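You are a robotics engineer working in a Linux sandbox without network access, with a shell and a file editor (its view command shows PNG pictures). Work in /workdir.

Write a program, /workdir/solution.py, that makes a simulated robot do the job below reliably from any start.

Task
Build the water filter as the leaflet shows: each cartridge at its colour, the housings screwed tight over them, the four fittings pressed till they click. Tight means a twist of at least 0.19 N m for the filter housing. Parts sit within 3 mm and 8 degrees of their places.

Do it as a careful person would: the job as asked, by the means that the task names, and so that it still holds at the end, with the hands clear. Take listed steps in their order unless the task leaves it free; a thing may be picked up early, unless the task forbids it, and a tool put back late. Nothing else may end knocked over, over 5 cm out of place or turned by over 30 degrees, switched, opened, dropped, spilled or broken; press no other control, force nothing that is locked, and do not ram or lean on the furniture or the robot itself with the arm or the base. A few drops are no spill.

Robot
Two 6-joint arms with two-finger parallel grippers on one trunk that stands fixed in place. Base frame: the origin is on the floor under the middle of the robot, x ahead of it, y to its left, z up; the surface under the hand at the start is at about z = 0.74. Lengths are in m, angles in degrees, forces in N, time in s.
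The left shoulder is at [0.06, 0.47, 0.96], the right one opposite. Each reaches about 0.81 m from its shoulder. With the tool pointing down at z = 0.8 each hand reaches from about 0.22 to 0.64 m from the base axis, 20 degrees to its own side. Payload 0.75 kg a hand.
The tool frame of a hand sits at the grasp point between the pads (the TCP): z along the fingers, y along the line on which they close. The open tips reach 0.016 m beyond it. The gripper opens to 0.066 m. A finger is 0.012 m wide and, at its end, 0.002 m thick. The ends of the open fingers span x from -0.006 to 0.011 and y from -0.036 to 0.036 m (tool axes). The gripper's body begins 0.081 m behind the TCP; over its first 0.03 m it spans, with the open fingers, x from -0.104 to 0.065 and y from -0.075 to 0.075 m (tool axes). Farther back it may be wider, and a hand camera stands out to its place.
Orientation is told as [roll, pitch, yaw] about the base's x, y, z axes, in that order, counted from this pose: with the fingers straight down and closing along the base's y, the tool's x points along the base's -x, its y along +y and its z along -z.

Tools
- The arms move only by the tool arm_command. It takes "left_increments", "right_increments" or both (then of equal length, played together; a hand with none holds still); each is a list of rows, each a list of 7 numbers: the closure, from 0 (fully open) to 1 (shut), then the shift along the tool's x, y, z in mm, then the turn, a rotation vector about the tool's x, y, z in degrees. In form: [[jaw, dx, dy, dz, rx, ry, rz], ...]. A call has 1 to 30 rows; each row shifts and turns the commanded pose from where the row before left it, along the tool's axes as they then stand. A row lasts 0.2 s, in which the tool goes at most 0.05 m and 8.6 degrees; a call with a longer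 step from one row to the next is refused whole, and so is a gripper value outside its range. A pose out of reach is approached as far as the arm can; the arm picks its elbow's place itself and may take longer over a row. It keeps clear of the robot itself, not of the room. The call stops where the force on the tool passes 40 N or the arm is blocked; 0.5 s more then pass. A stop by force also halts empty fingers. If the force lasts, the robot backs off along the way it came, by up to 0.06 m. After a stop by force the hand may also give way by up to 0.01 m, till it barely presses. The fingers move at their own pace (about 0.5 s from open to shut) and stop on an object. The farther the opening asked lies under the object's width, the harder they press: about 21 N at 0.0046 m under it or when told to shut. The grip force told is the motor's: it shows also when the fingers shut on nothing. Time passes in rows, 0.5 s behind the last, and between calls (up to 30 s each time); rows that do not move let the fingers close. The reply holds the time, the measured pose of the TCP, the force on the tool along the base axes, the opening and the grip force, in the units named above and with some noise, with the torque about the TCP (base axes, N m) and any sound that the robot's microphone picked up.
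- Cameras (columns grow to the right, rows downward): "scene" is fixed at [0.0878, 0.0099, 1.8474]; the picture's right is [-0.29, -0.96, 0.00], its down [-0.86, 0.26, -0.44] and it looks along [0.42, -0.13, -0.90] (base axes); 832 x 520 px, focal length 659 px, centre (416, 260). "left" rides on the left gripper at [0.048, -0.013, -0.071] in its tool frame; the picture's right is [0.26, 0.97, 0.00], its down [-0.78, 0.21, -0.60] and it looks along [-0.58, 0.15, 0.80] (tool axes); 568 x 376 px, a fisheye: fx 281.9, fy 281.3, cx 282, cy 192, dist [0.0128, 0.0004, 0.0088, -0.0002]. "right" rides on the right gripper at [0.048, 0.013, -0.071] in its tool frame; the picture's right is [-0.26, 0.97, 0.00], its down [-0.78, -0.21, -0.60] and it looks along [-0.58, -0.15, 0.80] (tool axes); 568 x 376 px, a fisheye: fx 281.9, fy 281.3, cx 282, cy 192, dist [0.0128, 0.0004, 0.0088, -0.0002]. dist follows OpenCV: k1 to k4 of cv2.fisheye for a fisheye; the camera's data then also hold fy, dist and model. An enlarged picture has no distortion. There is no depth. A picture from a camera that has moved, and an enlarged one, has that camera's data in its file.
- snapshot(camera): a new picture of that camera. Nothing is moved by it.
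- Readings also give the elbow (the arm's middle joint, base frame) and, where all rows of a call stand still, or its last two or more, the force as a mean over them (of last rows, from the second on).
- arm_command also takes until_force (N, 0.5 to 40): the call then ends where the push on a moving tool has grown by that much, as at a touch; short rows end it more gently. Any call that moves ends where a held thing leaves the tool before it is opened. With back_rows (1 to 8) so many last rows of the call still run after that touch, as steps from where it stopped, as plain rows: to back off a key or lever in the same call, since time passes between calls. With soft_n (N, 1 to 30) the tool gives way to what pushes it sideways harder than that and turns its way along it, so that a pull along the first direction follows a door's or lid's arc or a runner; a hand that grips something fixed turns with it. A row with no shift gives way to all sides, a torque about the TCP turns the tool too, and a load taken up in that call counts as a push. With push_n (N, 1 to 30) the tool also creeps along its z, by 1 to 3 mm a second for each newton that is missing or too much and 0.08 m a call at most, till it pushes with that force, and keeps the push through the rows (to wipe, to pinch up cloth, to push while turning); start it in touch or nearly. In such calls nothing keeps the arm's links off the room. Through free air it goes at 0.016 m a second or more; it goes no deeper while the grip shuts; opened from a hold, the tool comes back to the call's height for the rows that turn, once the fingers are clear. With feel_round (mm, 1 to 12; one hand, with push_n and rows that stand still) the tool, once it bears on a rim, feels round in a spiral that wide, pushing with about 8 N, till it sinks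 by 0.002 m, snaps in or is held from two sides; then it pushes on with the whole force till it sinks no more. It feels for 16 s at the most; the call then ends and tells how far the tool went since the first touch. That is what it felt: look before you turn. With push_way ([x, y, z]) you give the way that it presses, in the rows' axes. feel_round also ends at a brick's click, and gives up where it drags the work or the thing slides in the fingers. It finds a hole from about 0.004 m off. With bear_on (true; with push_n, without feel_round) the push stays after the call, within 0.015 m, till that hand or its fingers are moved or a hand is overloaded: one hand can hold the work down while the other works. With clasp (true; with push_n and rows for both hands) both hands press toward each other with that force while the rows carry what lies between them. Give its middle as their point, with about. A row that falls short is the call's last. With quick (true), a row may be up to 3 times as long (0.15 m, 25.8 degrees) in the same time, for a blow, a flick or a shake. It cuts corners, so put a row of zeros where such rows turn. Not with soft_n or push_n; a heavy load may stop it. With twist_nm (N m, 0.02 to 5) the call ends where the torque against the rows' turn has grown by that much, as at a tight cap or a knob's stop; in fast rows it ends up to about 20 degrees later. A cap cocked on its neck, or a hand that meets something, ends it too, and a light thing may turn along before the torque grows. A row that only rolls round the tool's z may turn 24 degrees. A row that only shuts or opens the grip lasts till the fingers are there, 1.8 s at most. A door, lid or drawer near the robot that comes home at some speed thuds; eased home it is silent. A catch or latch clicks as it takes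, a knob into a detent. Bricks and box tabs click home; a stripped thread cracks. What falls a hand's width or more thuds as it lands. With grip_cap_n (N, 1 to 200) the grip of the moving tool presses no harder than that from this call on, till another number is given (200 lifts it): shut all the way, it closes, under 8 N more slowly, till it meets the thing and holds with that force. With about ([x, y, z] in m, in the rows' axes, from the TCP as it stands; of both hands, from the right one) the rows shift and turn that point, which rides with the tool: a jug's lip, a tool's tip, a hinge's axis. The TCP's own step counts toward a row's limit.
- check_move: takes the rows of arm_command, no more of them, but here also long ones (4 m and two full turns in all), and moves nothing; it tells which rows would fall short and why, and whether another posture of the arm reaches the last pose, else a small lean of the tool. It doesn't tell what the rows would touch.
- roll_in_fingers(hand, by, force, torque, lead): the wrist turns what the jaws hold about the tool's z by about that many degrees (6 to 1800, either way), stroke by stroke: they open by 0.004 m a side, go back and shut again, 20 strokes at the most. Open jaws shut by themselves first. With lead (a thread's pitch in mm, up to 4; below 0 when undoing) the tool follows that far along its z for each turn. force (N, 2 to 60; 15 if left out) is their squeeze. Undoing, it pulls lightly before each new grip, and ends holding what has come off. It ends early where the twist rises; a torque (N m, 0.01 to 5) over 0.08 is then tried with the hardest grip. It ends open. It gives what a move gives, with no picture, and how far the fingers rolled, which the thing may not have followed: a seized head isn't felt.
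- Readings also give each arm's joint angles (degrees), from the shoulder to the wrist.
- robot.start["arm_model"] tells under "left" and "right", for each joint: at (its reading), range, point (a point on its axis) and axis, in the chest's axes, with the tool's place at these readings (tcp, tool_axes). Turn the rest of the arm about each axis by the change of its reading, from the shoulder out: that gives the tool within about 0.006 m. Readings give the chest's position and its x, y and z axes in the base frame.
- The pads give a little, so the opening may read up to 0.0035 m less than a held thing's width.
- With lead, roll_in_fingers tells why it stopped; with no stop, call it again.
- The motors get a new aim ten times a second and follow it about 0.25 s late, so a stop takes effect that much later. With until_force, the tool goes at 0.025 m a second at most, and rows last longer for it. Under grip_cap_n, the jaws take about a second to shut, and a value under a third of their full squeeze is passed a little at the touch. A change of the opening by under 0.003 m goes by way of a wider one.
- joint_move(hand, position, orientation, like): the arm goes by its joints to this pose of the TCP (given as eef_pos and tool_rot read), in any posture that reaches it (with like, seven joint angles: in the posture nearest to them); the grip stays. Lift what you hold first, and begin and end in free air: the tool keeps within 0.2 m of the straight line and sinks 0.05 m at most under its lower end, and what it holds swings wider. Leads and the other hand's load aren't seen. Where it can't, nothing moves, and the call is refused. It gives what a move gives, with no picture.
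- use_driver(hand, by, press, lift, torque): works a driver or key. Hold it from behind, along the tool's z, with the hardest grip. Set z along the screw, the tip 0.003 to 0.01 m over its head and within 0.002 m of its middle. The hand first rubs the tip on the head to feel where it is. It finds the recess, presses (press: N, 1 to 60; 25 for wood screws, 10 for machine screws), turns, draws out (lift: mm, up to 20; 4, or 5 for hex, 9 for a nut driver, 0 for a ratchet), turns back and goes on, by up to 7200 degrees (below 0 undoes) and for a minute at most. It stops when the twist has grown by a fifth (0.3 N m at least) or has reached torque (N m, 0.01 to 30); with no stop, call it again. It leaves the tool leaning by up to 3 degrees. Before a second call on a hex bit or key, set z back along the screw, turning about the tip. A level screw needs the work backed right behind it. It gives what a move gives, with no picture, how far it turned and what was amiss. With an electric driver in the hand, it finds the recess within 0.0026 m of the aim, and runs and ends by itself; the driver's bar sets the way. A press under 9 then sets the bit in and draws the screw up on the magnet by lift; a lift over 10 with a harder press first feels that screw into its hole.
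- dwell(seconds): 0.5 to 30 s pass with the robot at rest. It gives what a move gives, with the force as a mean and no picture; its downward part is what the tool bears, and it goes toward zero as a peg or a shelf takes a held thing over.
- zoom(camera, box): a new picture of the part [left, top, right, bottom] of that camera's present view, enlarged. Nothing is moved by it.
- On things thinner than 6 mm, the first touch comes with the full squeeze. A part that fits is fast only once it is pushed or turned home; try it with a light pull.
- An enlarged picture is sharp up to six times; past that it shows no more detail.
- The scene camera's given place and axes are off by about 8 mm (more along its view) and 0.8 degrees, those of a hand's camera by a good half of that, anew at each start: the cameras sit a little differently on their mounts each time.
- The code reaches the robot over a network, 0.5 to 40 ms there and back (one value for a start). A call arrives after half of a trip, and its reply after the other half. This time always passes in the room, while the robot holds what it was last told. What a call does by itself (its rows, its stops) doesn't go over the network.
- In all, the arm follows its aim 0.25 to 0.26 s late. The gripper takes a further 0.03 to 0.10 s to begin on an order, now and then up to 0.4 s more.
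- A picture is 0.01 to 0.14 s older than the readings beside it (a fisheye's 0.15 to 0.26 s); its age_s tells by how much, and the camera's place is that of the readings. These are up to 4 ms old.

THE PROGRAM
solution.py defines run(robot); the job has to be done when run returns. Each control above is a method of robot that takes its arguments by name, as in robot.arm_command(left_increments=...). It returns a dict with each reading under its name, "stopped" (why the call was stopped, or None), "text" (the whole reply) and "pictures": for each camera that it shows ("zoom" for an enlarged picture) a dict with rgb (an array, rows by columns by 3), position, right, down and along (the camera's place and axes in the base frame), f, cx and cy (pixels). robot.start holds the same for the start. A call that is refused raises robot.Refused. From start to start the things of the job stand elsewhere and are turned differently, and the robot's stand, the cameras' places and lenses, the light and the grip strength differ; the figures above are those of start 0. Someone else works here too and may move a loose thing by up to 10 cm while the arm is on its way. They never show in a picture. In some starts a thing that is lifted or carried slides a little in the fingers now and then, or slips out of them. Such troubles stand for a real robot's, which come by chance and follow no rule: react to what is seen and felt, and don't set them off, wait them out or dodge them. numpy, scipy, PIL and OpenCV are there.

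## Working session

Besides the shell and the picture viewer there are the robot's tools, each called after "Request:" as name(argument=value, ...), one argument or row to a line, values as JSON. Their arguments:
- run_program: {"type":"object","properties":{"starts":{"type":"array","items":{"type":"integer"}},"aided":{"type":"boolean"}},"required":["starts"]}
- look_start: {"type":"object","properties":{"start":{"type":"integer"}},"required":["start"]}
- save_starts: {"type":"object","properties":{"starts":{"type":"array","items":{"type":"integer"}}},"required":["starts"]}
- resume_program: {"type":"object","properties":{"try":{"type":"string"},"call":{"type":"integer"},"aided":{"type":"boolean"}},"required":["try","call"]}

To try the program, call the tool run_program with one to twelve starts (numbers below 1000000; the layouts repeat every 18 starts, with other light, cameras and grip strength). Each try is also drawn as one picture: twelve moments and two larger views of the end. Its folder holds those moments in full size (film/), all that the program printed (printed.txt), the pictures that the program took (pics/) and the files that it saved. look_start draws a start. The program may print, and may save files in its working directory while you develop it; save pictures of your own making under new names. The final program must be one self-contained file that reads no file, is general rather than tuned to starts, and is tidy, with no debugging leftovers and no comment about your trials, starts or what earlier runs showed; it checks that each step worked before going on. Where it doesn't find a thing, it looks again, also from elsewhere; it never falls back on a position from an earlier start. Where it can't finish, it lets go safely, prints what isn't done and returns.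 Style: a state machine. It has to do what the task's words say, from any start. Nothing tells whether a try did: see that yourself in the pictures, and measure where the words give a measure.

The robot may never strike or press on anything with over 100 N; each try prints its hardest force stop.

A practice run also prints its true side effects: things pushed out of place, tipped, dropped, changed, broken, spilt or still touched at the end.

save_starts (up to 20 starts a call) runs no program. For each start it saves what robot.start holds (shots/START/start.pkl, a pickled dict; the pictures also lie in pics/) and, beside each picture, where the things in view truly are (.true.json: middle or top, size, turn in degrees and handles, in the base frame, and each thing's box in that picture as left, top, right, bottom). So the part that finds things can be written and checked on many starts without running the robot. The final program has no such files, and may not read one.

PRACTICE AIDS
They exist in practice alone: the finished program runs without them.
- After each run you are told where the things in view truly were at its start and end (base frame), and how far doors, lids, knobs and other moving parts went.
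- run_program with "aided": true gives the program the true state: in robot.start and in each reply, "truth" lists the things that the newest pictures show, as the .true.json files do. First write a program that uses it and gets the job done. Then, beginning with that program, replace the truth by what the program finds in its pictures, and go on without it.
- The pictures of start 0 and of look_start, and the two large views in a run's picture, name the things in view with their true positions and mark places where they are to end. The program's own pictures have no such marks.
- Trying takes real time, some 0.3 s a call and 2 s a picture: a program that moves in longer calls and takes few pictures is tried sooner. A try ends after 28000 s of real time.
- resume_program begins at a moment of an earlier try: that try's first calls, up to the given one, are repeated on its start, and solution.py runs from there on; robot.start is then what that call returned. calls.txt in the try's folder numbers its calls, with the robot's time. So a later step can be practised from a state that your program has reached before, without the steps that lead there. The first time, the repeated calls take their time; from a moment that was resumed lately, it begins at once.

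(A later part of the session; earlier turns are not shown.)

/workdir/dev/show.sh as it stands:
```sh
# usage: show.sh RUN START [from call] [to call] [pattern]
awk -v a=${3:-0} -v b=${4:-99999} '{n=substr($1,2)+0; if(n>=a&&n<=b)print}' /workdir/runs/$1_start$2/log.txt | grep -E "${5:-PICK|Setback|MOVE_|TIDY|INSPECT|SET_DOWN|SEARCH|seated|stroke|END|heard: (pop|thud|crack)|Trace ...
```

Request:
run_program(
  starts=[46,47,48,50,51,52,56,57,59,60,63,71],
  aided=true,
)

```text
start 46: the program ran to its end; ended at 794 s after 550 calls; force stops 0; side effects: none; picture: runs/023_start46/film.png
truly, at the start (base frame, m): filter base middle [0.475, -0.17, 0.778], turned -90.0 degrees; sediment cartridge middle [0.453, 0.022, 0.795], turned 92.0 degrees; carbon cartridge middle [0.543, 0.089, 0.795], turned -58.0 degrees; fine cartridge middle [0.645, -0.032, 0.786], turned 11.0 degrees; filter housing middle [0.412, -0.342, 0.804], turned 1.0 degrees; filter housing middle [0.48, -0.45, 0.804], turned -90.0 degrees; filter housing middle [0.647, -0.353, 0.795], turned -4.0 degrees; vent stopper middle [0.317, -0.048, 0.763], turned 176.0 degrees; tap knob middle [0.25, -0.122, 0.754], turned -17.0 degrees; inlet elbow middle [0.418, 0.075, 0.757], turned -88.0 degrees; spout middle [0.306, -0.302, 0.759], turned 150.0 degrees; folded teal t-shirt middle [0.373, -0.608, 0.771], turned -89.0 degrees; folded teal t-shirt middle [0.366, -0.603, 0.75], turned -91.0 degrees; water filter parts board middle [0.43, -0.17, 0.752], turned -90.0 degrees; yellow t-shirt middle [0.593, -0.595, 0.769], its own corners (two of the hem, then the upper outer ends) [[0.642, -0.615, 0.742], [0.576, -0.61, 0.741], [0.508, -0.615, 0.741], [0.659, -0.557, 0.741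]], the middle of its top edge [0.539, -0.58, 0.762], 20% lying open; red long-sleeved top middle [0.5, 0.248, 0.768], its own corners (two of the hem, then the upper outer ends) [[0.513, 0.164, 0.744], [0.469, 0.173, 0.741], [0.427, 0.252, 0.755], [0.498, 0.308, 0.755]], the middle of its top edge [0.419, 0.269, 0.753], 15% lying open
truly, at the end (base frame, m): filter base middle [0.478, -0.17, 0.778], turned -90.0 degrees; sediment cartridge middle [0.501, -0.084, 0.838], turned 78.0 degrees; carbon cartridge middle [0.502, -0.17, 0.838], turned -118.0 degrees; fine cartridge middle [0.503, -0.256, 0.838], turned 84.0 degrees; filter housing middle [0.503, -0.256, 0.839], turned 4.0 degrees; filter housing middle [0.502, -0.17, 0.839], turned -75.0 degrees; filter housing middle [0.501, -0.084, 0.839], turned 26.0 degrees; vent stopper middle [0.44, -0.127, 0.785], turned 120.0 degrees; tap knob middle [0.442, -0.213, 0.793], turned 167.0 degrees; inlet elbow middle [0.439, -0.058, 0.79], turned -89.0 degrees; spout middle [0.419, -0.274, 0.825], turned -90.0 degrees; folded teal t-shirt middle [0.373, -0.608, 0.771], turned -89.0 degrees; folded teal t-shirt middle [0.366, -0.603, 0.75], turned -91.0 degrees
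[550] The filter is built.
[550] END t794 real 2667 cpu 105 xxxxxxxxxx setbacks 1

start 47: the program ran to its end; ended at 826 s after 605 calls; force stops 0; side effects: none; picture: runs/023_start47/film.png
truly, at the start (base frame, m): filter base middle [0.44, -0.178, 0.778], turned -3.0 degrees; sediment cartridge middle [0.458, 0.072, 0.795], turned 104.0 degrees; carbon cartridge middle [0.576, 0.115, 0.795], turned 23.0 degrees; fine cartridge middle [0.683, 0.109, 0.786], turned -96.0 degrees; filter housing middle [0.499, -0.32, 0.804], turned 106.0 degrees; filter housing middle [0.53, -0.4, 0.804], turned -90.0 degrees; filter housing middle [0.71, -0.32, 0.767], turned -91.0 degrees; vent stopper middle [0.402, -0.017, 0.763], turned 3.0 degrees; tap knob middle [0.293, -0.308, 0.749], turned 107.0 degrees; inlet elbow middle [0.333, -0.034, 0.757], turned -55.0 degrees; spout middle [0.627, -0.194, 0.753], turned -145.0 degrees; folded teal t-shirt middle [0.423, -0.558, 0.771], turned -89.0 degrees; folded teal t-shirt middle [0.416, -0.553, 0.75], turned -91.0 degrees; red long-sleeved top middle [0.55, 0.298, 0.768], its own corners (two of the hem, then the upper outer ends) [[0.563, 0.214, 0.744], [0.519, 0.223, 0.741], [0.477, 0.302, 0.755], [0.548, 0.358, 0.755]], the middle of its top edge [0.469, 0.319, 0.753], 15% lying open
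truly, at the end (base frame, m): filter base middle [0.438, -0.176, 0.778], turned -4.0 degrees; sediment cartridge middle [0.354, -0.146, 0.838], turned 86.0 degrees; carbon cartridge middle [0.44, -0.151, 0.838], turned -70.0 degrees; fine cartridge middle [0.526, -0.157, 0.838], turned -100.0 degrees; filter housing middle [0.526, -0.158, 0.839], turned 118.0 degrees; filter housing middle [0.44, -0.152, 0.839], turned -65.0 degrees; filter housing middle [0.354, -0.146, 0.839], turned -161.0 degrees; vent stopper middle [0.393, -0.211, 0.785], turned 67.0 degrees; tap knob middle [0.479, -0.215, 0.793], turned 43.0 degrees; inlet elbow middle [0.324, -0.206, 0.79], turned -4.0 degrees; spout middle [0.537, -0.243, 0.825], turned -7.0 degrees
[605] The filter is built.
[605] END t825 real 2805 cpu 116 xxxxxxxxxx setbacks 1

start 48: the program ran to its end; ended at 910 s after 596 calls; force stops 0; side effects: none; picture: runs/023_start48/film.png
truly, at the start (base frame, m): filter base middle [0.447, -0.155, 0.778], turned 15.0 degrees; sediment cartridge middle [0.426, 0.076, 0.795], turned 95.0 degrees; carbon cartridge middle [0.553, 0.167, 0.795], turned -33.0 degrees; fine cartridge middle [0.59, 0.033, 0.795], turned 141.0 degrees; filter housing middle [0.44, -0.3, 0.804], turned -123.0 degrees; filter housing middle [0.53, -0.4, 0.804], turned -90.0 degrees; filter housing middle [0.622, -0.339, 0.804], turned 148.0 degrees; vent stopper middle [0.401, 0.217, 0.754], turned 50.0 degrees; tap knob middle [0.635, -0.144, 0.758], turned 88.0 degrees; inlet elbow middle [0.318, 0.118, 0.756], turned -60.0 degrees; spout middle [0.631, -0.212, 0.759], turned -97.0 degrees; water filter parts board middle [0.48, -0.12, 0.752], turned -90.0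 degrees; folded teal t-shirt middle [0.423, -0.558, 0.771], turned -89.0 degrees; folded teal t-shirt middle [0.416, -0.553, 0.75], turned -91.0 degrees
truly, at the end (base frame, m): filter base middle [0.443, -0.16, 0.778], turned 14.0 degrees; sediment cartridge middle [0.354, -0.157, 0.838], turned 79.0 degrees; carbon cartridge middle [0.437, -0.136, 0.838], turned -139.0 degrees; fine cartridge middle [0.52, -0.117, 0.838], turned 96.0 degrees; filter housing middle [0.437, -0.137, 0.839], turned -109.0 degrees; filter housing middle [0.354, -0.157, 0.839], turned -61.0 degrees; filter housing middle [0.521, -0.117, 0.839], turned 162.0 degrees; vent stopper middle [0.41, -0.207, 0.785], turned 62.0 degrees; tap knob middle [0.493, -0.185, 0.793], turned 117.0 degrees; inlet elbow middle [0.343, -0.224, 0.79], turned 15.0 degrees; spout middle [0.559, -0.194, 0.825], turned 15.0 degrees
[596] The filter is built.
[596] END t909 real 2972 cpu 120 xxxxxxxxxx setbacks 1

start 50: the program ran to its end; ended at 1360 s after 850 calls; force stops 1, the hardest at 40 N; side effects: none; picture: runs/023_start50/film.png
truly, at the start (base frame, m): filter base middle [0.575, -0.07, 0.778], turned -90.0 degrees; sediment cartridge middle [0.5, 0.099, 0.795], turned -20.0 degrees; carbon cartridge middle [0.537, 0.217, 0.795], turned 118.0 degrees; fine cartridge middle [0.685, 0.166, 0.795], turned -144.0 degrees; filter housing middle [0.503, -0.325, 0.804], turned -112.0 degrees; filter housing middle [0.639, -0.346, 0.804], turned -69.0 degrees; filter housing middle [0.694, -0.22, 0.804], turned 87.0 degrees; vent stopper middle [0.46, -0.134, 0.763], turned 17.0 degrees; tap knob middle [0.336, -0.085, 0.749], turned -95.0 degrees; inlet elbow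 middle [0.388, 0.059, 0.757], turned -9.0 degrees; spout middle [0.4, -0.057, 0.759], turned 91.0 degrees; water filter parts board middle [0.53, -0.07, 0.752], turned -90.0 degrees; red long-sleeved top middle [0.6, 0.348, 0.768], its own corners (two of the hem, then the upper outer ends) [[0.613, 0.264, 0.744], [0.569, 0.273, 0.741], [0.527, 0.352, 0.755], [0.598, 0.408, 0.755]], the middle of its top edge [0.519, 0.369, 0.753], 15% lying open; folded teal t-shirt middle [0.473, -0.508, 0.771], turned -89.0 degrees; folded teal t-shirt middle [0.467, -0.502, 0.75], turned -91.0 degrees
truly, at the end (base frame, m): filter base middle [0.577, -0.072, 0.778], turned -89.0 degrees; sediment cartridge middle [0.6, 0.014, 0.838], turned -30.0 degrees; carbon cartridge middle [0.601, -0.072, 0.838], turned -44.0 degrees; fine cartridge middle [0.602, -0.158, 0.838], turned 3.0 degrees; filter housing middle [0.602, -0.158, 0.839], turned -97.0 degrees; filter housing middle [0.601, -0.072, 0.839], turned -51.0 degrees; filter housing middle [0.6, 0.014, 0.839], turned 54.0 degrees; vent stopper middle [0.538, -0.03, 0.785], turned -41.0 degrees; tap knob middle [0.542, -0.116, 0.793], turned -109.0 degrees; inlet elbow middle [0.537, 0.039, 0.79], turned -89.0 degrees; spout middle [0.519, -0.177, 0.825], turned -89.0 degrees
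[850] The filter is built.
[850] END t1360 real 4400 cpu 192 xxxxxxxxxx setbacks 12

start 51: the program ran to its end; ended at 1035 s after 719 calls; force stops 0; side effects: none; picture: runs/023_start51/film.png
truly, at the start (base frame, m): filter base middle [0.493, -0.122, 0.777], turned -2.0 degrees; sediment cartridge middle [0.433, -0.003, 0.795], turned -112.0 degrees; carbon cartridge middle [0.477, 0.115, 0.795], turned 98.0 degrees; fine cartridge middle [0.499, 0.054, 0.795], turned -34.0 degrees; filter housing middle [0.412, -0.337, 0.804], turned -58.0 degrees; filter housing middle [0.478, -0.447, 0.804], turned -89.0 degrees; filter housing middle [0.569, -0.249, 0.804], turned 33.0 degrees; vent stopper middle [0.626, 0.045, 0.754], turned -106.0 degrees; tap knob middle [0.297, -0.465, 0.758], turned -108.0 degrees; inlet elbow middle [0.287, -0.235, 0.757], turned -126.0 degrees; spout middle [0.259, -0.1, 0.753], turned 53.0 degrees; folded teal t-shirt middle [0.373, -0.608, 0.771], turned -89.0 degrees; folded teal t-shirt middle [0.366, -0.603, 0.75], turned -91.0 degrees; water filter parts board middle [0.422, -0.169, 0.752], turned -89.0 degrees; red long-sleeved top middle [0.5, 0.248, 0.768], its own corners (two of the hem, then the upper outer ends) [[0.513, 0.164, 0.744], [0.469, 0.173, 0.741], [0.427, 0.252, 0.755], [0.498, 0.308, 0.755]], the middle of its top edge [0.419, 0.269, 0.753], 15% lying open; yellow t-shirt middle [0.593, -0.595, 0.769], its own corners (two of the hem, then the upper outer ends) [[0.642, -0.615, 0.742], [0.576, -0.61, 0.741], [0.508, -0.615, 0.741], [0.659, -0.557, 0.741]], the middle of its top edge [0.539, -0.58, 0.762], 20% lying open
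truly, at the end (base frame, m): filter base middle [0.501, -0.124, 0.777], turned -6.0 degrees; sediment cartridge middle [0.419, -0.091, 0.838], turned -132.0 degrees; carbon cartridge middle [0.504, -0.1, 0.836], turned 107.0 degrees; fine cartridge middle [0.59, -0.108, 0.835], turned -39.0 degrees; filter housing middle [0.419, -0.092, 0.838], turned -32.0 degrees; filter housing middle [0.504, -0.1, 0.837], turned -95.0 degrees; filter housing middle [0.59, -0.109, 0.836], turned -1.0 degrees; vent stopper middle [0.454, -0.158, 0.784], turned 157.0 degrees; tap knob middle [0.54, -0.164, 0.79], turned 171.0 degrees; inlet elbow middle [0.386, -0.151, 0.79], turned -5.0 degrees; spout middle [0.599, -0.194, 0.822], turned -6.0 degrees; folded teal t-shirt middle [0.373, -0.608, 0.771], turned -89.0 degrees; folded teal t-shirt middle [0.366, -0.603, 0.75], turned -91.0 degrees
[719] The filter is built.
[719] END t1035 real 3427 cpu 134 xxxxxxxxxx setbacks 5

start 52: the program ran to its end; ended at 711 s after 522 calls; force stops 0; side effects: none; picture: runs/023_start52/film.png
truly, at the start (base frame, m): filter base middle [0.377, -0.227, 0.778], turned 12.0 degrees; sediment cartridge middle [0.374, -0.062, 0.795], turned -23.0 degrees; carbon cartridge middle [0.482, 0.069, 0.795], turned -165.0 degrees; fine cartridge middle [0.545, -0.046, 0.795], turned -45.0 degrees; filter housing middle [0.396, -0.392, 0.804], turned -54.0 degrees; filter housing middle [0.48, -0.45, 0.804], turned -90.0 degrees; filter housing middle [0.576, -0.379, 0.804], turned -32.0 degrees; vent stopper middle [0.438, -0.013, 0.763], turned -135.0 degrees; tap knob middle [0.66, -0.214, 0.749], turned -26.0 degrees; inlet elbow middle [0.586, 0.039, 0.757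], turned 134.0 degrees; spout middle [0.312, -0.365, 0.763], turned 94.0 degrees; folded teal t-shirt middle [0.373, -0.608, 0.771], turned -89.0 degrees; folded teal t-shirt middle [0.366, -0.603, 0.75], turned -91.0 degrees; red long-sleeved top middle [0.5, 0.248, 0.768], its own corners (two of the hem, then the upper outer ends) [[0.513, 0.164, 0.744], [0.469, 0.173, 0.741], [0.427, 0.252, 0.755], [0.498, 0.308, 0.755]], the middle of its top edge [0.419, 0.269, 0.753], 15% lying open; yellow t-shirt middle [0.593, -0.595, 0.769], its own corners (two of the hem, then the upper outer ends) [[0.642, -0.615, 0.742], [0.576, -0.61, 0.741], [0.508, -0.615, 0.741], [0.659, -0.557, 0.741]], the middle of its top edge [0.539, -0.58, 0.762], 20% lying open
truly, at the end (base frame, m): filter base middle [0.376, -0.229, 0.778], turned 12.0 degrees; sediment cartridge middle [0.287, -0.224, 0.838], turned -27.0 degrees; carbon cartridge middle [0.371, -0.206, 0.838], turned 57.0 degrees; fine cartridge middle [0.455, -0.189, 0.838], turned -48.0 degrees; filter housing middle [0.455, -0.188, 0.839], turned -28.0 degrees; filter housing middle [0.371, -0.206, 0.839], turned -49.0 degrees; filter housing middle [0.287, -0.224, 0.839], turned 11.0 degrees; vent stopper middle [0.342, -0.275, 0.785], turned -79.0 degrees; tap knob middle [0.425, -0.256, 0.793], turned 44.0 degrees; inlet elbow middle [0.274, -0.29, 0.79], turned 11.0 degrees; spout middle [0.49, -0.267, 0.825], turned 12.0 degrees; folded teal t-shirt middle [0.373, -0.608, 0.771], turned -89.0 degrees; folded teal t-shirt middle [0.366, -0.603, 0.75], turned -91.0 degrees
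[522] The filter is built.
[522] END t710 real 2374 cpu 98 xxxxxxxxxx setbacks 0

start 56: the program ran to its end; ended at 1092 s after 703 calls; force stops 0; side effects: none; picture: runs/023_start56/film.png
truly, at the start (base frame, m): filter base middle [0.595, -0.221, 0.777], turned -29.0 degrees; sediment cartridge middle [0.467, 0.021, 0.795], turned 73.0 degrees; carbon cartridge middle [0.559, 0.057, 0.795], turned 145.0 degrees; fine cartridge middle [0.644, 0.011, 0.795], turned -66.0 degrees; filter housing middle [0.493, -0.4, 0.804], turned -155.0 degrees; filter housing middle [0.53, -0.5, 0.804], turned -90.0 degrees; filter housing middle [0.645, -0.398, 0.804], turned -37.0 degrees; vent stopper middle [0.302, -0.297, 0.754], turned -177.0 degrees; tap knob middle [0.287, -0.108, 0.749], turned -80.0 degrees; inlet elbow middle [0.298, 0.117, 0.748], turned -101.0 degrees; spout middle [0.352, -0.15, 0.759], turned -48.0 degrees; water filter parts board middle [0.48, -0.22, 0.752], turned -90.0 degrees; red long-sleeved top middle [0.55, 0.198, 0.768], its own corners (two of the hem, then the upper outer ends) [[0.563, 0.114, 0.744], [0.519, 0.123, 0.741], [0.477, 0.202, 0.755], [0.548, 0.258, 0.755]], the middle of its top edge [0.469, 0.219, 0.753], 15% lying open; folded teal t-shirt middle [0.423, -0.658, 0.771], turned -89.0 degrees; folded teal t-shirt middle [0.417, -0.652, 0.75], turned -91.0 degrees; yellow t-shirt middle [0.644, -0.645, 0.769], its own corners (two of the hem, then the upper outer ends) [[0.692, -0.665, 0.742], [0.626, -0.659, 0.741], [0.558, -0.665, 0.741], [0.709, -0.607, 0.741]], the middle of its top edge [0.589, -0.63, 0.762], 20% lying open
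truly, at the end (base frame, m): filter base middle [0.592, -0.229, 0.777], turned -29.0 degrees; sediment cartridge middle [0.53, -0.166, 0.838], turned 60.0 degrees; carbon cartridge middle [0.606, -0.207, 0.836], turned 130.0 degrees; fine cartridge middle [0.681, -0.249, 0.834], turned -64.0 degrees; filter housing middle [0.53, -0.166, 0.838], turned -138.0 degrees; filter housing middle [0.605, -0.207, 0.837], turned -58.0 degrees; filter housing middle [0.68, -0.249, 0.835], turned -111.0 degrees; vent stopper middle [0.536, -0.241, 0.784], turned -141.0 degrees; tap knob middle [0.613, -0.281, 0.79], turned -3.0 degrees; inlet elbow middle [0.476, -0.208, 0.791], turned -28.0 degrees; spout middle [0.655, -0.331, 0.822], turned -31.0 degrees; folded teal t-shirt middle [0.423, -0.658, 0.771], turned -89.0 degrees; folded teal t-shirt middle [0.417, -0.652, 0.75], turned -91.0 degrees
[703] The filter is built.
[703] END t1092 real 3691 cpu 180 xxxxxxxxxx setbacks 1

start 57: the program ran to its end; ended at 1349 s after 813 calls; force stops 0; side effects: none; picture: runs/023_start57/film.png
truly, at the start (base frame, m): filter base middle [0.593, -0.02, 0.777], turned -24.0 degrees; sediment cartridge middle [0.424, 0.171, 0.795], turned -77.0 degrees; carbon cartridge middle [0.549, 0.201, 0.795], turned -70.0 degrees; fine cartridge middle [0.626, 0.185, 0.795], turned -81.0 degrees; filter housing middle [0.47, -0.27, 0.804], turned -90.0 degrees; filter housing middle [0.53, -0.35, 0.804], turned -90.0 degrees; filter housing middle [0.638, -0.186, 0.804], turned -116.0 degrees; vent stopper middle [0.29, -0.075, 0.754], turned -67.0 degrees; tap knob middle [0.342, -0.07, 0.758], turned -157.0 degrees; inlet elbow middle [0.301, -0.143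, 0.753], turned 173.0 degrees; spout middle [0.547, -0.279, 0.759], turned 21.0 degrees; water filter parts board middle [0.48, -0.07, 0.752], turned -90.0 degrees; folded teal t-shirt middle [0.423, -0.508, 0.771], turned -89.0 degrees; folded teal t-shirt middle [0.417, -0.502, 0.75], turned -91.0 degrees; yellow t-shirt middle [0.644, -0.495, 0.769], its own corners (two of the hem, then the upper outer ends) [[0.692, -0.515, 0.742], [0.626, -0.509, 0.741], [0.558, -0.515, 0.741], [0.709, -0.457, 0.741]], the middle of its top edge [0.589, -0.48, 0.762], 20% lying open
truly, at the end (base frame, m): filter base middle [0.592, -0.034, 0.777], turned -34.0 degrees; sediment cartridge middle [0.536, 0.034, 0.838], turned -84.0 degrees; carbon cartridge middle [0.608, -0.014, 0.836], turned -104.0 degrees; fine cartridge middle [0.679, -0.062, 0.834], turned -172.0 degrees; filter housing middle [0.607, -0.014, 0.837], turned 26.0 degrees; filter housing middle [0.536, 0.034, 0.839], turned 102.0 degrees; filter housing middle [0.678, -0.062, 0.835], turned -141.0 degrees; vent stopper middle [0.535, -0.041, 0.784], turned -24.0 degrees; tap knob middle [0.608, -0.088, 0.791], turned 72.0 degrees; inlet elbow middle [0.478, -0.003, 0.791], turned -35.0 degrees; spout middle [0.646, -0.142, 0.822], turned -34.0 degrees
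[813] The filter is built.
[813] END t1348 real 4454 cpu 166 xxxxxxxxxx setbacks 1

start 59: the program ran to its end; ended at 1209 s after 800 calls; force stops 0; side effects: none; picture: runs/023_start59/film.png
truly, at the start (base frame, m): filter base middle [0.488, -0.068, 0.778], turned 169.0 degrees; sediment cartridge middle [0.558, 0.14, 0.795], turned 21.0 degrees; carbon cartridge middle [0.58, 0.205, 0.795], turned -90.0 degrees; fine cartridge middle [0.652, 0.072, 0.795], turned 13.0 degrees; filter housing middle [0.492, -0.322, 0.804], turned 114.0 degrees; filter housing middle [0.58, -0.35, 0.804], turned -90.0 degrees; filter housing middle [0.688, -0.24, 0.804], turned -165.0 degrees; vent stopper middle [0.364, 0.089, 0.763], turned -45.0 degrees; tap knob middle [0.737, -0.312, 0.749], turned -15.0 degrees; inlet elbow middle [0.463, 0.244, 0.757], turned -82.0 degrees; spout middle [0.578, -0.292, 0.759], turned 7.0 degrees; water filter parts board middle [0.53, -0.07, 0.752], turned -90.0 degrees; folded teal t-shirt middle [0.473, -0.508, 0.771], turned -89.0 degrees; folded teal t-shirt middle [0.466, -0.503, 0.75], turned -91.0 degrees; red long-sleeved top middle [0.6, 0.348, 0.768], its own corners (two of the hem, then the upper outer ends) [[0.613, 0.264, 0.744], [0.569, 0.273, 0.741], [0.527, 0.352, 0.755], [0.598, 0.408, 0.755]], the middle of its top edge [0.519, 0.369, 0.753], 15% lying open
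truly, at the end (base frame, m): filter base middle [0.476, -0.086, 0.778], turned 164.0 degrees; sediment cartridge middle [0.552, -0.134, 0.838], turned 19.0 degrees; carbon cartridge middle [0.469, -0.11, 0.838], turned -60.0 degrees; fine cartridge middle [0.387, -0.086, 0.838], turned -79.0 degrees; filter housing middle [0.469, -0.109, 0.839], turned 143.0 degrees; filter housing middle [0.552, -0.133, 0.839], turned -76.0 degrees; filter housing middle [0.387, -0.085, 0.839], turned -152.0 degrees; vent stopper middle [0.528, -0.062, 0.785], turned 42.0 degrees; tap knob middle [0.445, -0.04, 0.793], turned -1.0 degrees; inlet elbow middle [0.594, -0.081, 0.79], turned 161.0 degrees; spout middle [0.393, 0.0, 0.825], turned 163.0 degrees
[800] The filter is built.
[800] END t1209 real 3704 cpu 181 xxxxxxxxxx setbacks 3

start 60: the program ran to its end; ended at 1183 s after 733 calls; force stops 0; side effects: none; picture: runs/023_start60/film.png
truly, at the start (base frame, m): filter base middle [0.536, -0.116, 0.777], turned -171.0 degrees; sediment cartridge middle [0.371, 0.071, 0.795], turned -21.0 degrees; carbon cartridge middle [0.458, 0.094, 0.795], turned 51.0 degrees; fine cartridge middle [0.594, 0.064, 0.795], turned -146.0 degrees; filter housing middle [0.436, -0.328, 0.804], turned 138.0 degrees; filter housing middle [0.48, -0.45, 0.804], turned -90.0 degrees; filter housing middle [0.679, -0.366, 0.768], turned -85.0 degrees; vent stopper middle [0.51, 0.13, 0.763], turned 45.0 degrees; tap knob middle [0.345, -0.143, 0.758], turned -2.0 degrees; inlet elbow middle [0.262, -0.041, 0.754], turned -170.0 degrees; spout middle [0.34, -0.259, 0.759], turned -100.0 degrees; water filter parts board middle [0.43, -0.17, 0.752], turned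 -90.0 degrees; folded teal t-shirt middle [0.373, -0.608, 0.771], turned -89.0 degrees; folded teal t-shirt middle [0.366, -0.603, 0.75], turned -91.0 degrees; red long-sleeved top middle [0.5, 0.248, 0.768], its own corners (two of the hem, then the upper outer ends) [[0.513, 0.164, 0.744], [0.469, 0.173, 0.741], [0.427, 0.252, 0.755], [0.498, 0.308, 0.755]], the middle of its top edge [0.419, 0.269, 0.753], 15% lying open; yellow t-shirt middle [0.593, -0.595, 0.769], its own corners (two of the hem, then the upper outer ends) [[0.642, -0.615, 0.742], [0.576, -0.61, 0.741], [0.508, -0.615, 0.741], [0.659, -0.557, 0.741]], the middle of its top edge [0.539, -0.58, 0.762], 20% lying open
truly, at the end (base frame, m): filter base middle [0.542, -0.109, 0.777], turned -167.0 degrees; sediment cartridge middle [0.631, -0.113, 0.834], turned -50.0 degrees; carbon cartridge middle [0.549, -0.132, 0.836], turned 18.0 degrees; fine cartridge middle [0.465, -0.151, 0.838], turned -148.0 degrees; filter housing middle [0.632, -0.113, 0.835], turned -140.0 degrees; filter housing middle [0.548, -0.132, 0.837], turned -62.0 degrees; filter housing middle [0.464, -0.151, 0.838], turned 138.0 degrees; vent stopper middle [0.575, -0.062, 0.782], turned -47.0 degrees; tap knob middle [0.492, -0.083, 0.792], turned 40.0 degrees; inlet elbow middle [0.643, -0.047, 0.786], turned -167.0 degrees; spout middle [0.428, -0.073, 0.826], turned -166.0 degrees; folded teal t-shirt middle [0.373, -0.608, 0.771], turned -89.0 degrees; folded teal t-shirt middle [0.366, -0.603, 0.75], turned -91.0 degrees
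[733] The filter is built.
[733] END t1183 real 3669 cpu 153 xxxxxxxxxx setbacks 0

start 63: the program ran to its end; ended at 1073 s after 702 calls; force stops 0; side effects: none; picture: runs/023_start63/film.png
truly, at the start (base frame, m): filter base middle [0.591, -0.086, 0.776], turned 176.0 degrees; sediment cartridge middle [0.377, 0.034, 0.795], turned -51.0 degrees; carbon cartridge middle [0.523, 0.12, 0.795], turned -174.0 degrees; fine cartridge middle [0.579, 0.041, 0.795], turned -179.0 degrees; filter housing middle [0.487, -0.261, 0.804], turned -42.0 degrees; filter housing middle [0.515, -0.397, 0.804], turned -90.0 degrees; filter housing middle [0.616, -0.273, 0.804], turned 122.0 degrees; vent stopper middle [0.474, 0.166, 0.763], turned 111.0 degrees; tap knob middle [0.585, -0.393, 0.758], turned 36.0 degrees; inlet elbow middle [0.39, -0.079, 0.757], turned 124.0 degrees; spout middle [0.366, -0.388, 0.759], turned 44.0 degrees; folded teal t-shirt middle [0.423, -0.558, 0.771], turned -89.0 degrees; folded teal t-shirt middle [0.417, -0.552, 0.75], turned -91.0 degrees; water filter parts board middle [0.465, -0.117, 0.752], turned -90.0 degrees; red long-sleeved top middle [0.55, 0.298, 0.768], its own corners (two of the hem, then the upper outer ends) [[0.563, 0.214, 0.744], [0.519, 0.223, 0.741], [0.477, 0.302, 0.755], [0.548, 0.358, 0.755]], the middle of its top edge [0.469, 0.319, 0.753], 15% lying open; yellow t-shirt middle [0.644, -0.545, 0.769], its own corners (two of the hem, then the upper outer ends) [[0.692, -0.565, 0.742], [0.626, -0.559, 0.741], [0.558, -0.565, 0.741], [0.709, -0.507, 0.741]], the middle of its top edge [0.589, -0.53, 0.762], 20% lying open
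truly, at the end (base frame, m): filter base middle [0.491, -0.095, 0.776], turned 179.0 degrees; sediment cartridge middle [0.577, -0.121, 0.834], turned -99.0 degrees; carbon cartridge middle [0.492, -0.119, 0.836], turned 155.0 degrees; fine cartridge middle [0.406, -0.117, 0.838], turned -166.0 degrees; filter housing middle [0.406, -0.117, 0.838], turned -30.0 degrees; filter housing middle [0.492, -0.119, 0.836], turned -61.0 degrees; filter housing middle [0.578, -0.121, 0.835], turned 16.0 degrees; vent stopper middle [0.535, -0.058, 0.782], turned -11.0 degrees; tap knob middle [0.449, -0.058, 0.791], turned -169.0 degrees; inlet elbow middle [0.604, -0.06, 0.785], turned 179.0 degrees; spout middle [0.389, -0.033, 0.825], turned -179.0 degrees
[702] Not done: putting the board and the base back.
[702] END t1073 real 3496 cpu 141 xxxxxxxxxx setbacks 2

start 71: the program ran to its end; ended at 1217 s after 728 calls; force stops 0; side effects: none; picture: runs/023_start71/film.png
truly, at the start (base frame, m): filter base middle [0.525, -0.07, 0.778], turned -90.0 degrees; sediment cartridge middle [0.404, 0.085, 0.795], turned 170.0 degrees; carbon cartridge middle [0.528, 0.163, 0.795], turned -101.0 degrees; fine cartridge middle [0.605, 0.101, 0.795], turned -85.0 degrees; filter housing middle [0.47, -0.251, 0.804], turned -120.0 degrees; filter housing middle [0.557, -0.313, 0.804], turned -109.0 degrees; filter housing middle [0.706, -0.196, 0.767], turned -92.0 degrees; vent stopper middle [0.286, -0.095, 0.754], turned 154.0 degrees; tap knob middle [0.317, -0.031, 0.758], turned 58.0 degrees; inlet elbow middle [0.692, 0.15, 0.748], turned 122.0 degrees; spout middle [0.323, -0.144, 0.753], turned 62.0 degrees; water filter parts board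 middle [0.48, -0.07, 0.752], turned -90.0 degrees; red long-sleeved top middle [0.55, 0.348, 0.768], its own corners (two of the hem, then the upper outer ends) [[0.563, 0.264, 0.744], [0.519, 0.273, 0.741], [0.477, 0.352, 0.755], [0.548, 0.408, 0.755]], the middle of its top edge [0.469, 0.369, 0.753], 15% lying open; folded teal t-shirt middle [0.423, -0.508, 0.771], turned -89.0 degrees; folded teal t-shirt middle [0.416, -0.503, 0.75], turned -91.0 degrees
truly, at the end (base frame, m): filter base middle [0.524, -0.067, 0.778], turned -88.0 degrees; sediment cartridge middle [0.546, 0.019, 0.838], turned 156.0 degrees; carbon cartridge middle [0.549, -0.067, 0.838], turned -155.0 degrees; fine cartridge middle [0.551, -0.152, 0.838], turned -139.0 degrees; filter housing middle [0.546, 0.019, 0.839], turned -13.0 degrees; filter housing middle [0.548, -0.067, 0.839], turned -63.0 degrees; filter housing middle [0.55, -0.153, 0.839], turned 115.0 degrees; vent stopper middle [0.485, -0.025, 0.785], turned -79.0 degrees; tap knob middle [0.489, -0.111, 0.793], turned -1.0 degrees; inlet elbow middle [0.483, 0.044, 0.79], turned -88.0 degrees; spout middle [0.467, -0.173, 0.825], turned -88.0 degrees
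[728] The filter is built.
[728] END t1217 real 3945 cpu 128 xxxxxxxxxx setbacks 1
```

```bash
cd /workdir
for s in 46 47 48 50 51 52 56 57 59 60 63 71; do echo "== $s"; W=150 sh dev/show.sh 023 $s 0 9999 "Setback|heard: (pop|thud|crack)|stopped|force on|MOVE_|SET_DOWN|SEARCH"; done; W=200 sh dev/show.sh 023 63 690 9999 .
```

```text
== 46
[497 t717] Setback: the spout needs another grasp.
== 47
[577 t789] Setback: the fingers missed the spout.
== 48
[434 t649] Setback: the tap knob needs another grasp.
== 50
[50 t89] MOVE_WORK ('board', -0.11, 0, [], 2.7)
[154 t260] Setback: the fine cartridge is not where it was.
[175 t286] Setback: the fine cartridge can't be put there as it is held.
[175 t286] SET_DOWN 
[183 t304] Setback: the fine cartridge is not where it was.
[205 t336] Setback: the fine cartridge can't be put there as it is held.
[205 t336] SET_DOWN 
[206 t339] !! stopped in row 4 (left hand): the force on the tool passed its limit at 40 N (the readings are from after the 
[206 t339] Setback: the arm was stopped on its way.
[206 t339] SET_DOWN 
[222 t376] Setback: the fine cartridge is not where it was.
[290 t461] Setback: the housing does not sit in its place.
[522 t863] !! stopped in row 6 (right hand): the held thing left the tool; the commanded pose is now the measured one
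[523 t863] Setback: the housing slipped out of the fingers.
[731 t1142] Setback: the spout needs another grasp.
[741 t1165] !! stopped in row 23 (right hand): the held thing left the tool; the commanded pose is now the measured one
[741 t1165] Setback: the arm was stopped on its way.
[741 t1165] Setback: the spout slipped out of the fingers.
[753 t1189] Setback: the spout needs another grasp.
== 51
[335 t518] !! stopped in row 6 (right hand): the held thing left the tool; the commanded pose is now the measured one
[336 t518] Setback: the housing slipped out of the fingers.
[618 t908] Setback: the spout slipped out of the fingers.
[620 t909] !! stopped in row 1 (right hand): the held thing left the tool; the commanded pose is now the measured one
[620 t909] Setback: the arm was stopped on its way.
[659 t968] Setback: the fingers missed the spout.
[691 t1003] Setback: the spout does not sit in its place.
[699 t1012] !! heard: pop 
== 52
== 56
[38 t71] Setback: the vent stopper is not where it was.
[121 t227] MOVE_WORK ('board', -0.085, 0, [], 2.7)
== 57
[24 t14] SEARCH 
[37 t63] SEARCH 
[39 t70] SEARCH 
[41 t76] SEARCH 
[43 t81] SEARCH 
[117 t232] MOVE_WORK ('board', -0.11, 0, [], 3.7)
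[146 t285] MOVE_WORK ('filter base', 0.0, -10, [], 2.3)
[258 t446] !! stopped in row 6 (right hand): the held thing left the tool; the commanded pose is now the measured one
[259 t446] Setback: the housing slipped out of the fingers.
== 59
[544 t829] Setback: the inlet elbow needs another grasp.
[633 t974] Setback: the spout needs another grasp.
[761 t1139] Setback: the spout can't be put there as it is held.
[761 t1139] SET_DOWN 
== 60
[27 t15] SEARCH 
[40 t60] SEARCH 
[80 t155] MOVE_WORK ('board', -0.06, 0, [], 4.0)
[111 t210] MOVE_WORK ('filter base', -0.0, 18, [], 2.2)
== 63
[33 t49] MOVE_WORK ('board', -0.085, 0, [], 2.8)
[75 t121] MOVE_WORK ('board', -0.025, 0, [], 4.0)
[105 t169] MOVE_WORK ('filter base', -0.0, 10, [], 2.1)
[661 t1023] Setback: the fingers missed the spout.
[671 t1033] Setback: the fingers missed the spout.
== 71
[699 t1176] Setback: the fingers missed the spout.
[690 t1055] line z 0.8238 err [-0.2 0.2 -0.2] [-0.1 0.3 0.1] F [-0.2, 0.0, 1.6]
[691 t1056] line z 0.8153 err [ 0.8 -0.2 5.4] [-0.3 -0.2 -0.2] F [-3.2, 7.3, 11.2]
[692 t1057] push [-0. -0. -5.] F [1.5, 1.8, 15.9] [103.2 -37.8 0.2]
[693 t1058] push [-0. -0. -9.] F [5.9, -9.1, 5.4] [105.1 -41.4 -10.7]
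[693 t1058] ease True 12.9 1.7
[694 t1059] !! heard: snap 
[694 t1059] line z 0.8039 err [ 1.1 -1.6 4.9] [-0.3 -0.5 -0.4] F [-0.5, 6.2, 12.5]
[694 t1059] lower spout -> 0.9 aside [0. 0.] off [0.4 1.5 0.9] sight [ 0.3 -0.7 -0.6]
[694 t1059] SEAT 
[695 t1060] push [-0. -0. -1.5] F [0.0, 0.2, 10.8] [103.6 -39.4 -11.4]
[696 t1062] grip 0.0389 gap 0.0386 0.1 F [-1.1, -0.1, 0.5]
[697 t1064] line z 0.8537 err [ 0.7 0.7 -1.3] [ 0.1 -0.2 0. ] F [0.3, 0.9, -4.4]
[698 t1064] see#228 filter base True sup 0.98 n 141 st 2.2 [-0.1 1.1 0.5] [-0.2 0.1 -0.1]
[698 t1064] see#229 spout True sup 0.91 n 427 st 1.9 [-0.8 -1. -0.3] [-0.6 0.4 3. ]
[698 t1064] seated spout True [103.8 -37.5 -11.9] tilt 1.0 yaw -87.5
[698 t1064] CHOOSE 
[698 t1064] INSPECT 
[700 t1073] go left [ 72 -18 102 0 96 0] err [ 0.1 -0. -1.9] [ 0.1 0. -0.2]
[701 t1073] see#230 filter base True sup 0.98 n 286 st 1.9 [-1.6 0.2 0.3] [ 0.1 -0.1 0. ]
[701 t1073] TIDY 
[702 t1073] see#231 board True sup 0.94 n 576 st 1.7 [ 0.8 -1. -0.7] [-0.1 -0. 0.2]
[702 t1073] Not done: putting the board and the base back.
[702 t1073] END t1073 real 3496 cpu 141 xxxxxxxxxx setbacks 2
```

```bash
cd /workdir; for s in 46 47 48 50 51 52 56 57 59 60 63 71; do echo -n "$s: "; awk '/PICK/{printf " | %s>%s",substr($4,1,2) ($5=="cartridge"?"c":""),substr($(NF-1),1,2)} / lower /{for(i=1;i<=NF;i++) if($i=="->") printf " %d",$(i+1)}' runs/023_start$s/log.txt; echo; done
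```

```text
46:  | sec>ba 0 | fic>ba 0 | cac>ba 0 | ho>ba 1 | ho>ba 2 | ho>ba 2 | ve>ba 4 | ta>ba 0 | in>bo 0 | in>ba 1 | sp>bo | sp>bo -1 | sp>ba 0
47:  | sec>ba 2 | cac>ba 2 | fic>ta 0 | fic>ba -1 | ho>ba 0 | ho>ba 1 | ho>ta -1 | ho>ba 4 | ve>ba 0 | ta>ba 0 | in>ta -2 | in>bo 0 | in>ba 0 | sp>bo 13 12 13 13 13 12 0 | sp>ba | sp>ba 0
48:  | sec>ba 1 | cac>ba 1 | fic>ba 0 | ho>ba 1 | ho>ba 1 | ho>ba 1 | ve>bo 1 | ve>ba 0 | ta>ba | ta>ba 0 | in>ta 2 | in>bo -1 | in>ba 0 | sp>ta 0 | sp>bo 0 | sp>ba 1
50:  | ta>ta 0 | sec>ba 1 | cac>ba 1 | fic>ta 13 | fic>ba 13 | fic>ba 12 | fic>ba | fic>ba 0 | ho>ba -1 | ho>ba 1 | ho>ba 1 | ho>ba | ho>ba 2 | ve>ba 1 | ta>ba 0 | in>ta -3 | in>bo -2 | in>ba 0 | sp>bo | sp>bo | sp>bo | sp>ta 0 | sp>bo -2 | sp>ba 0
51:  | sec>ba 2 | fic>ba 0 | cac>ba 0 | ho>ba 1 | ho>ba 1 | ho>ba | ho>ba 1 | ve>bo 0 | ve>ba 1 | ta>ba 0 | in>ta 0 | in>bo 0 | in>ba 1 | sp>bo 12 13 0 | sp>ba | sp>bo 0 | sp>ba | sp>ba 13 0 | sp>ba 0
52:  | sec>ba 3 | fic>ba 0 | cac>ba 0 | ho>ba 2 | ho>ba 2 | ho>ba 1 | ve>ba 0 | ta>ba 0 | in>ta -1 | in>bo 0 | in>ba 0 | sp>bo 0 | sp>ba 0
56:  | ve>bo | ve>bo 0 | ta>ta 1 | in>ta 0 | sec>ba 0 | cac>ba 0 | fic>ba 0 | ho>ba 2 | ho>ba 1 | ho>ba 2 | ve>ba 0 | ta>ba 0 | in>ta 0 | in>bo 0 | in>ba 0 | sp>ta 1 | sp>bo -1 | sp>ba 1
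57:  | ho>ta 0 | ve>bo 0 | in>ta 0 | sec>ba 2 | cac>ba 0 | fic>ta -1 | fic>ba 0 | ho>ba | ho>ba -1 | ho>ba 1 | ho>ba 3 | ve>ba -1 | ta>ba 1 | in>bo 0 | in>ba 0 | sp>bo 11 0 | sp>ba 0
59:  | cac>ba 0 | fic>ba 2 | sec>ta 1 | sec>ba 0 | ho>ba 1 | ho>ba 1 | ho>ba 1 | ve>ba 0 | ta>ta 0 | ta>ba 0 | in>ta | in>ta -1 | in>bo 14 14 2 | in>ba 0 | sp>bo | sp>bo 13 12 12 12 12 12 12 12 12 12 12 12 12 0 | sp>ba -2 | sp>ba 0
60:  | in>bo -1 | sec>ba 0 | cac>ba 1 | fic>ba 0 | ho>ba 3 | ho>ba 2 | ho>ta 0 | ho>ba 2 | ve>ba 1 | ta>ba 0 | in>ba 0 | sp>bo 12 0 | sp>ba 9 0
63:  | sec>ba 1 | fic>ba 0 | cac>ba 1 | ho>ba 1 | ho>ba 1 | ho>ba 2 | ve>ba 0 | ta>ba -1 | in>ta -1 | in>bo 0 | in>ba 0 | sp>ta -1 | sp>bo 11 0 | sp>ba | sp>ba | sp>ba 0
71:  | sec>ba 1 | cac>ba 2 | fic>ta -1 | fic>ba 1 | ho>ba 0 | ho>ba 1 | ho>ta 7 | ho>ba 0 | ve>ba 13 2 | ta>ba 0 | in>ta -1 | in>bo 0 | in>ba 0 | sp>bo 12 12 12 0 | sp>ba | sp>ba 0
```

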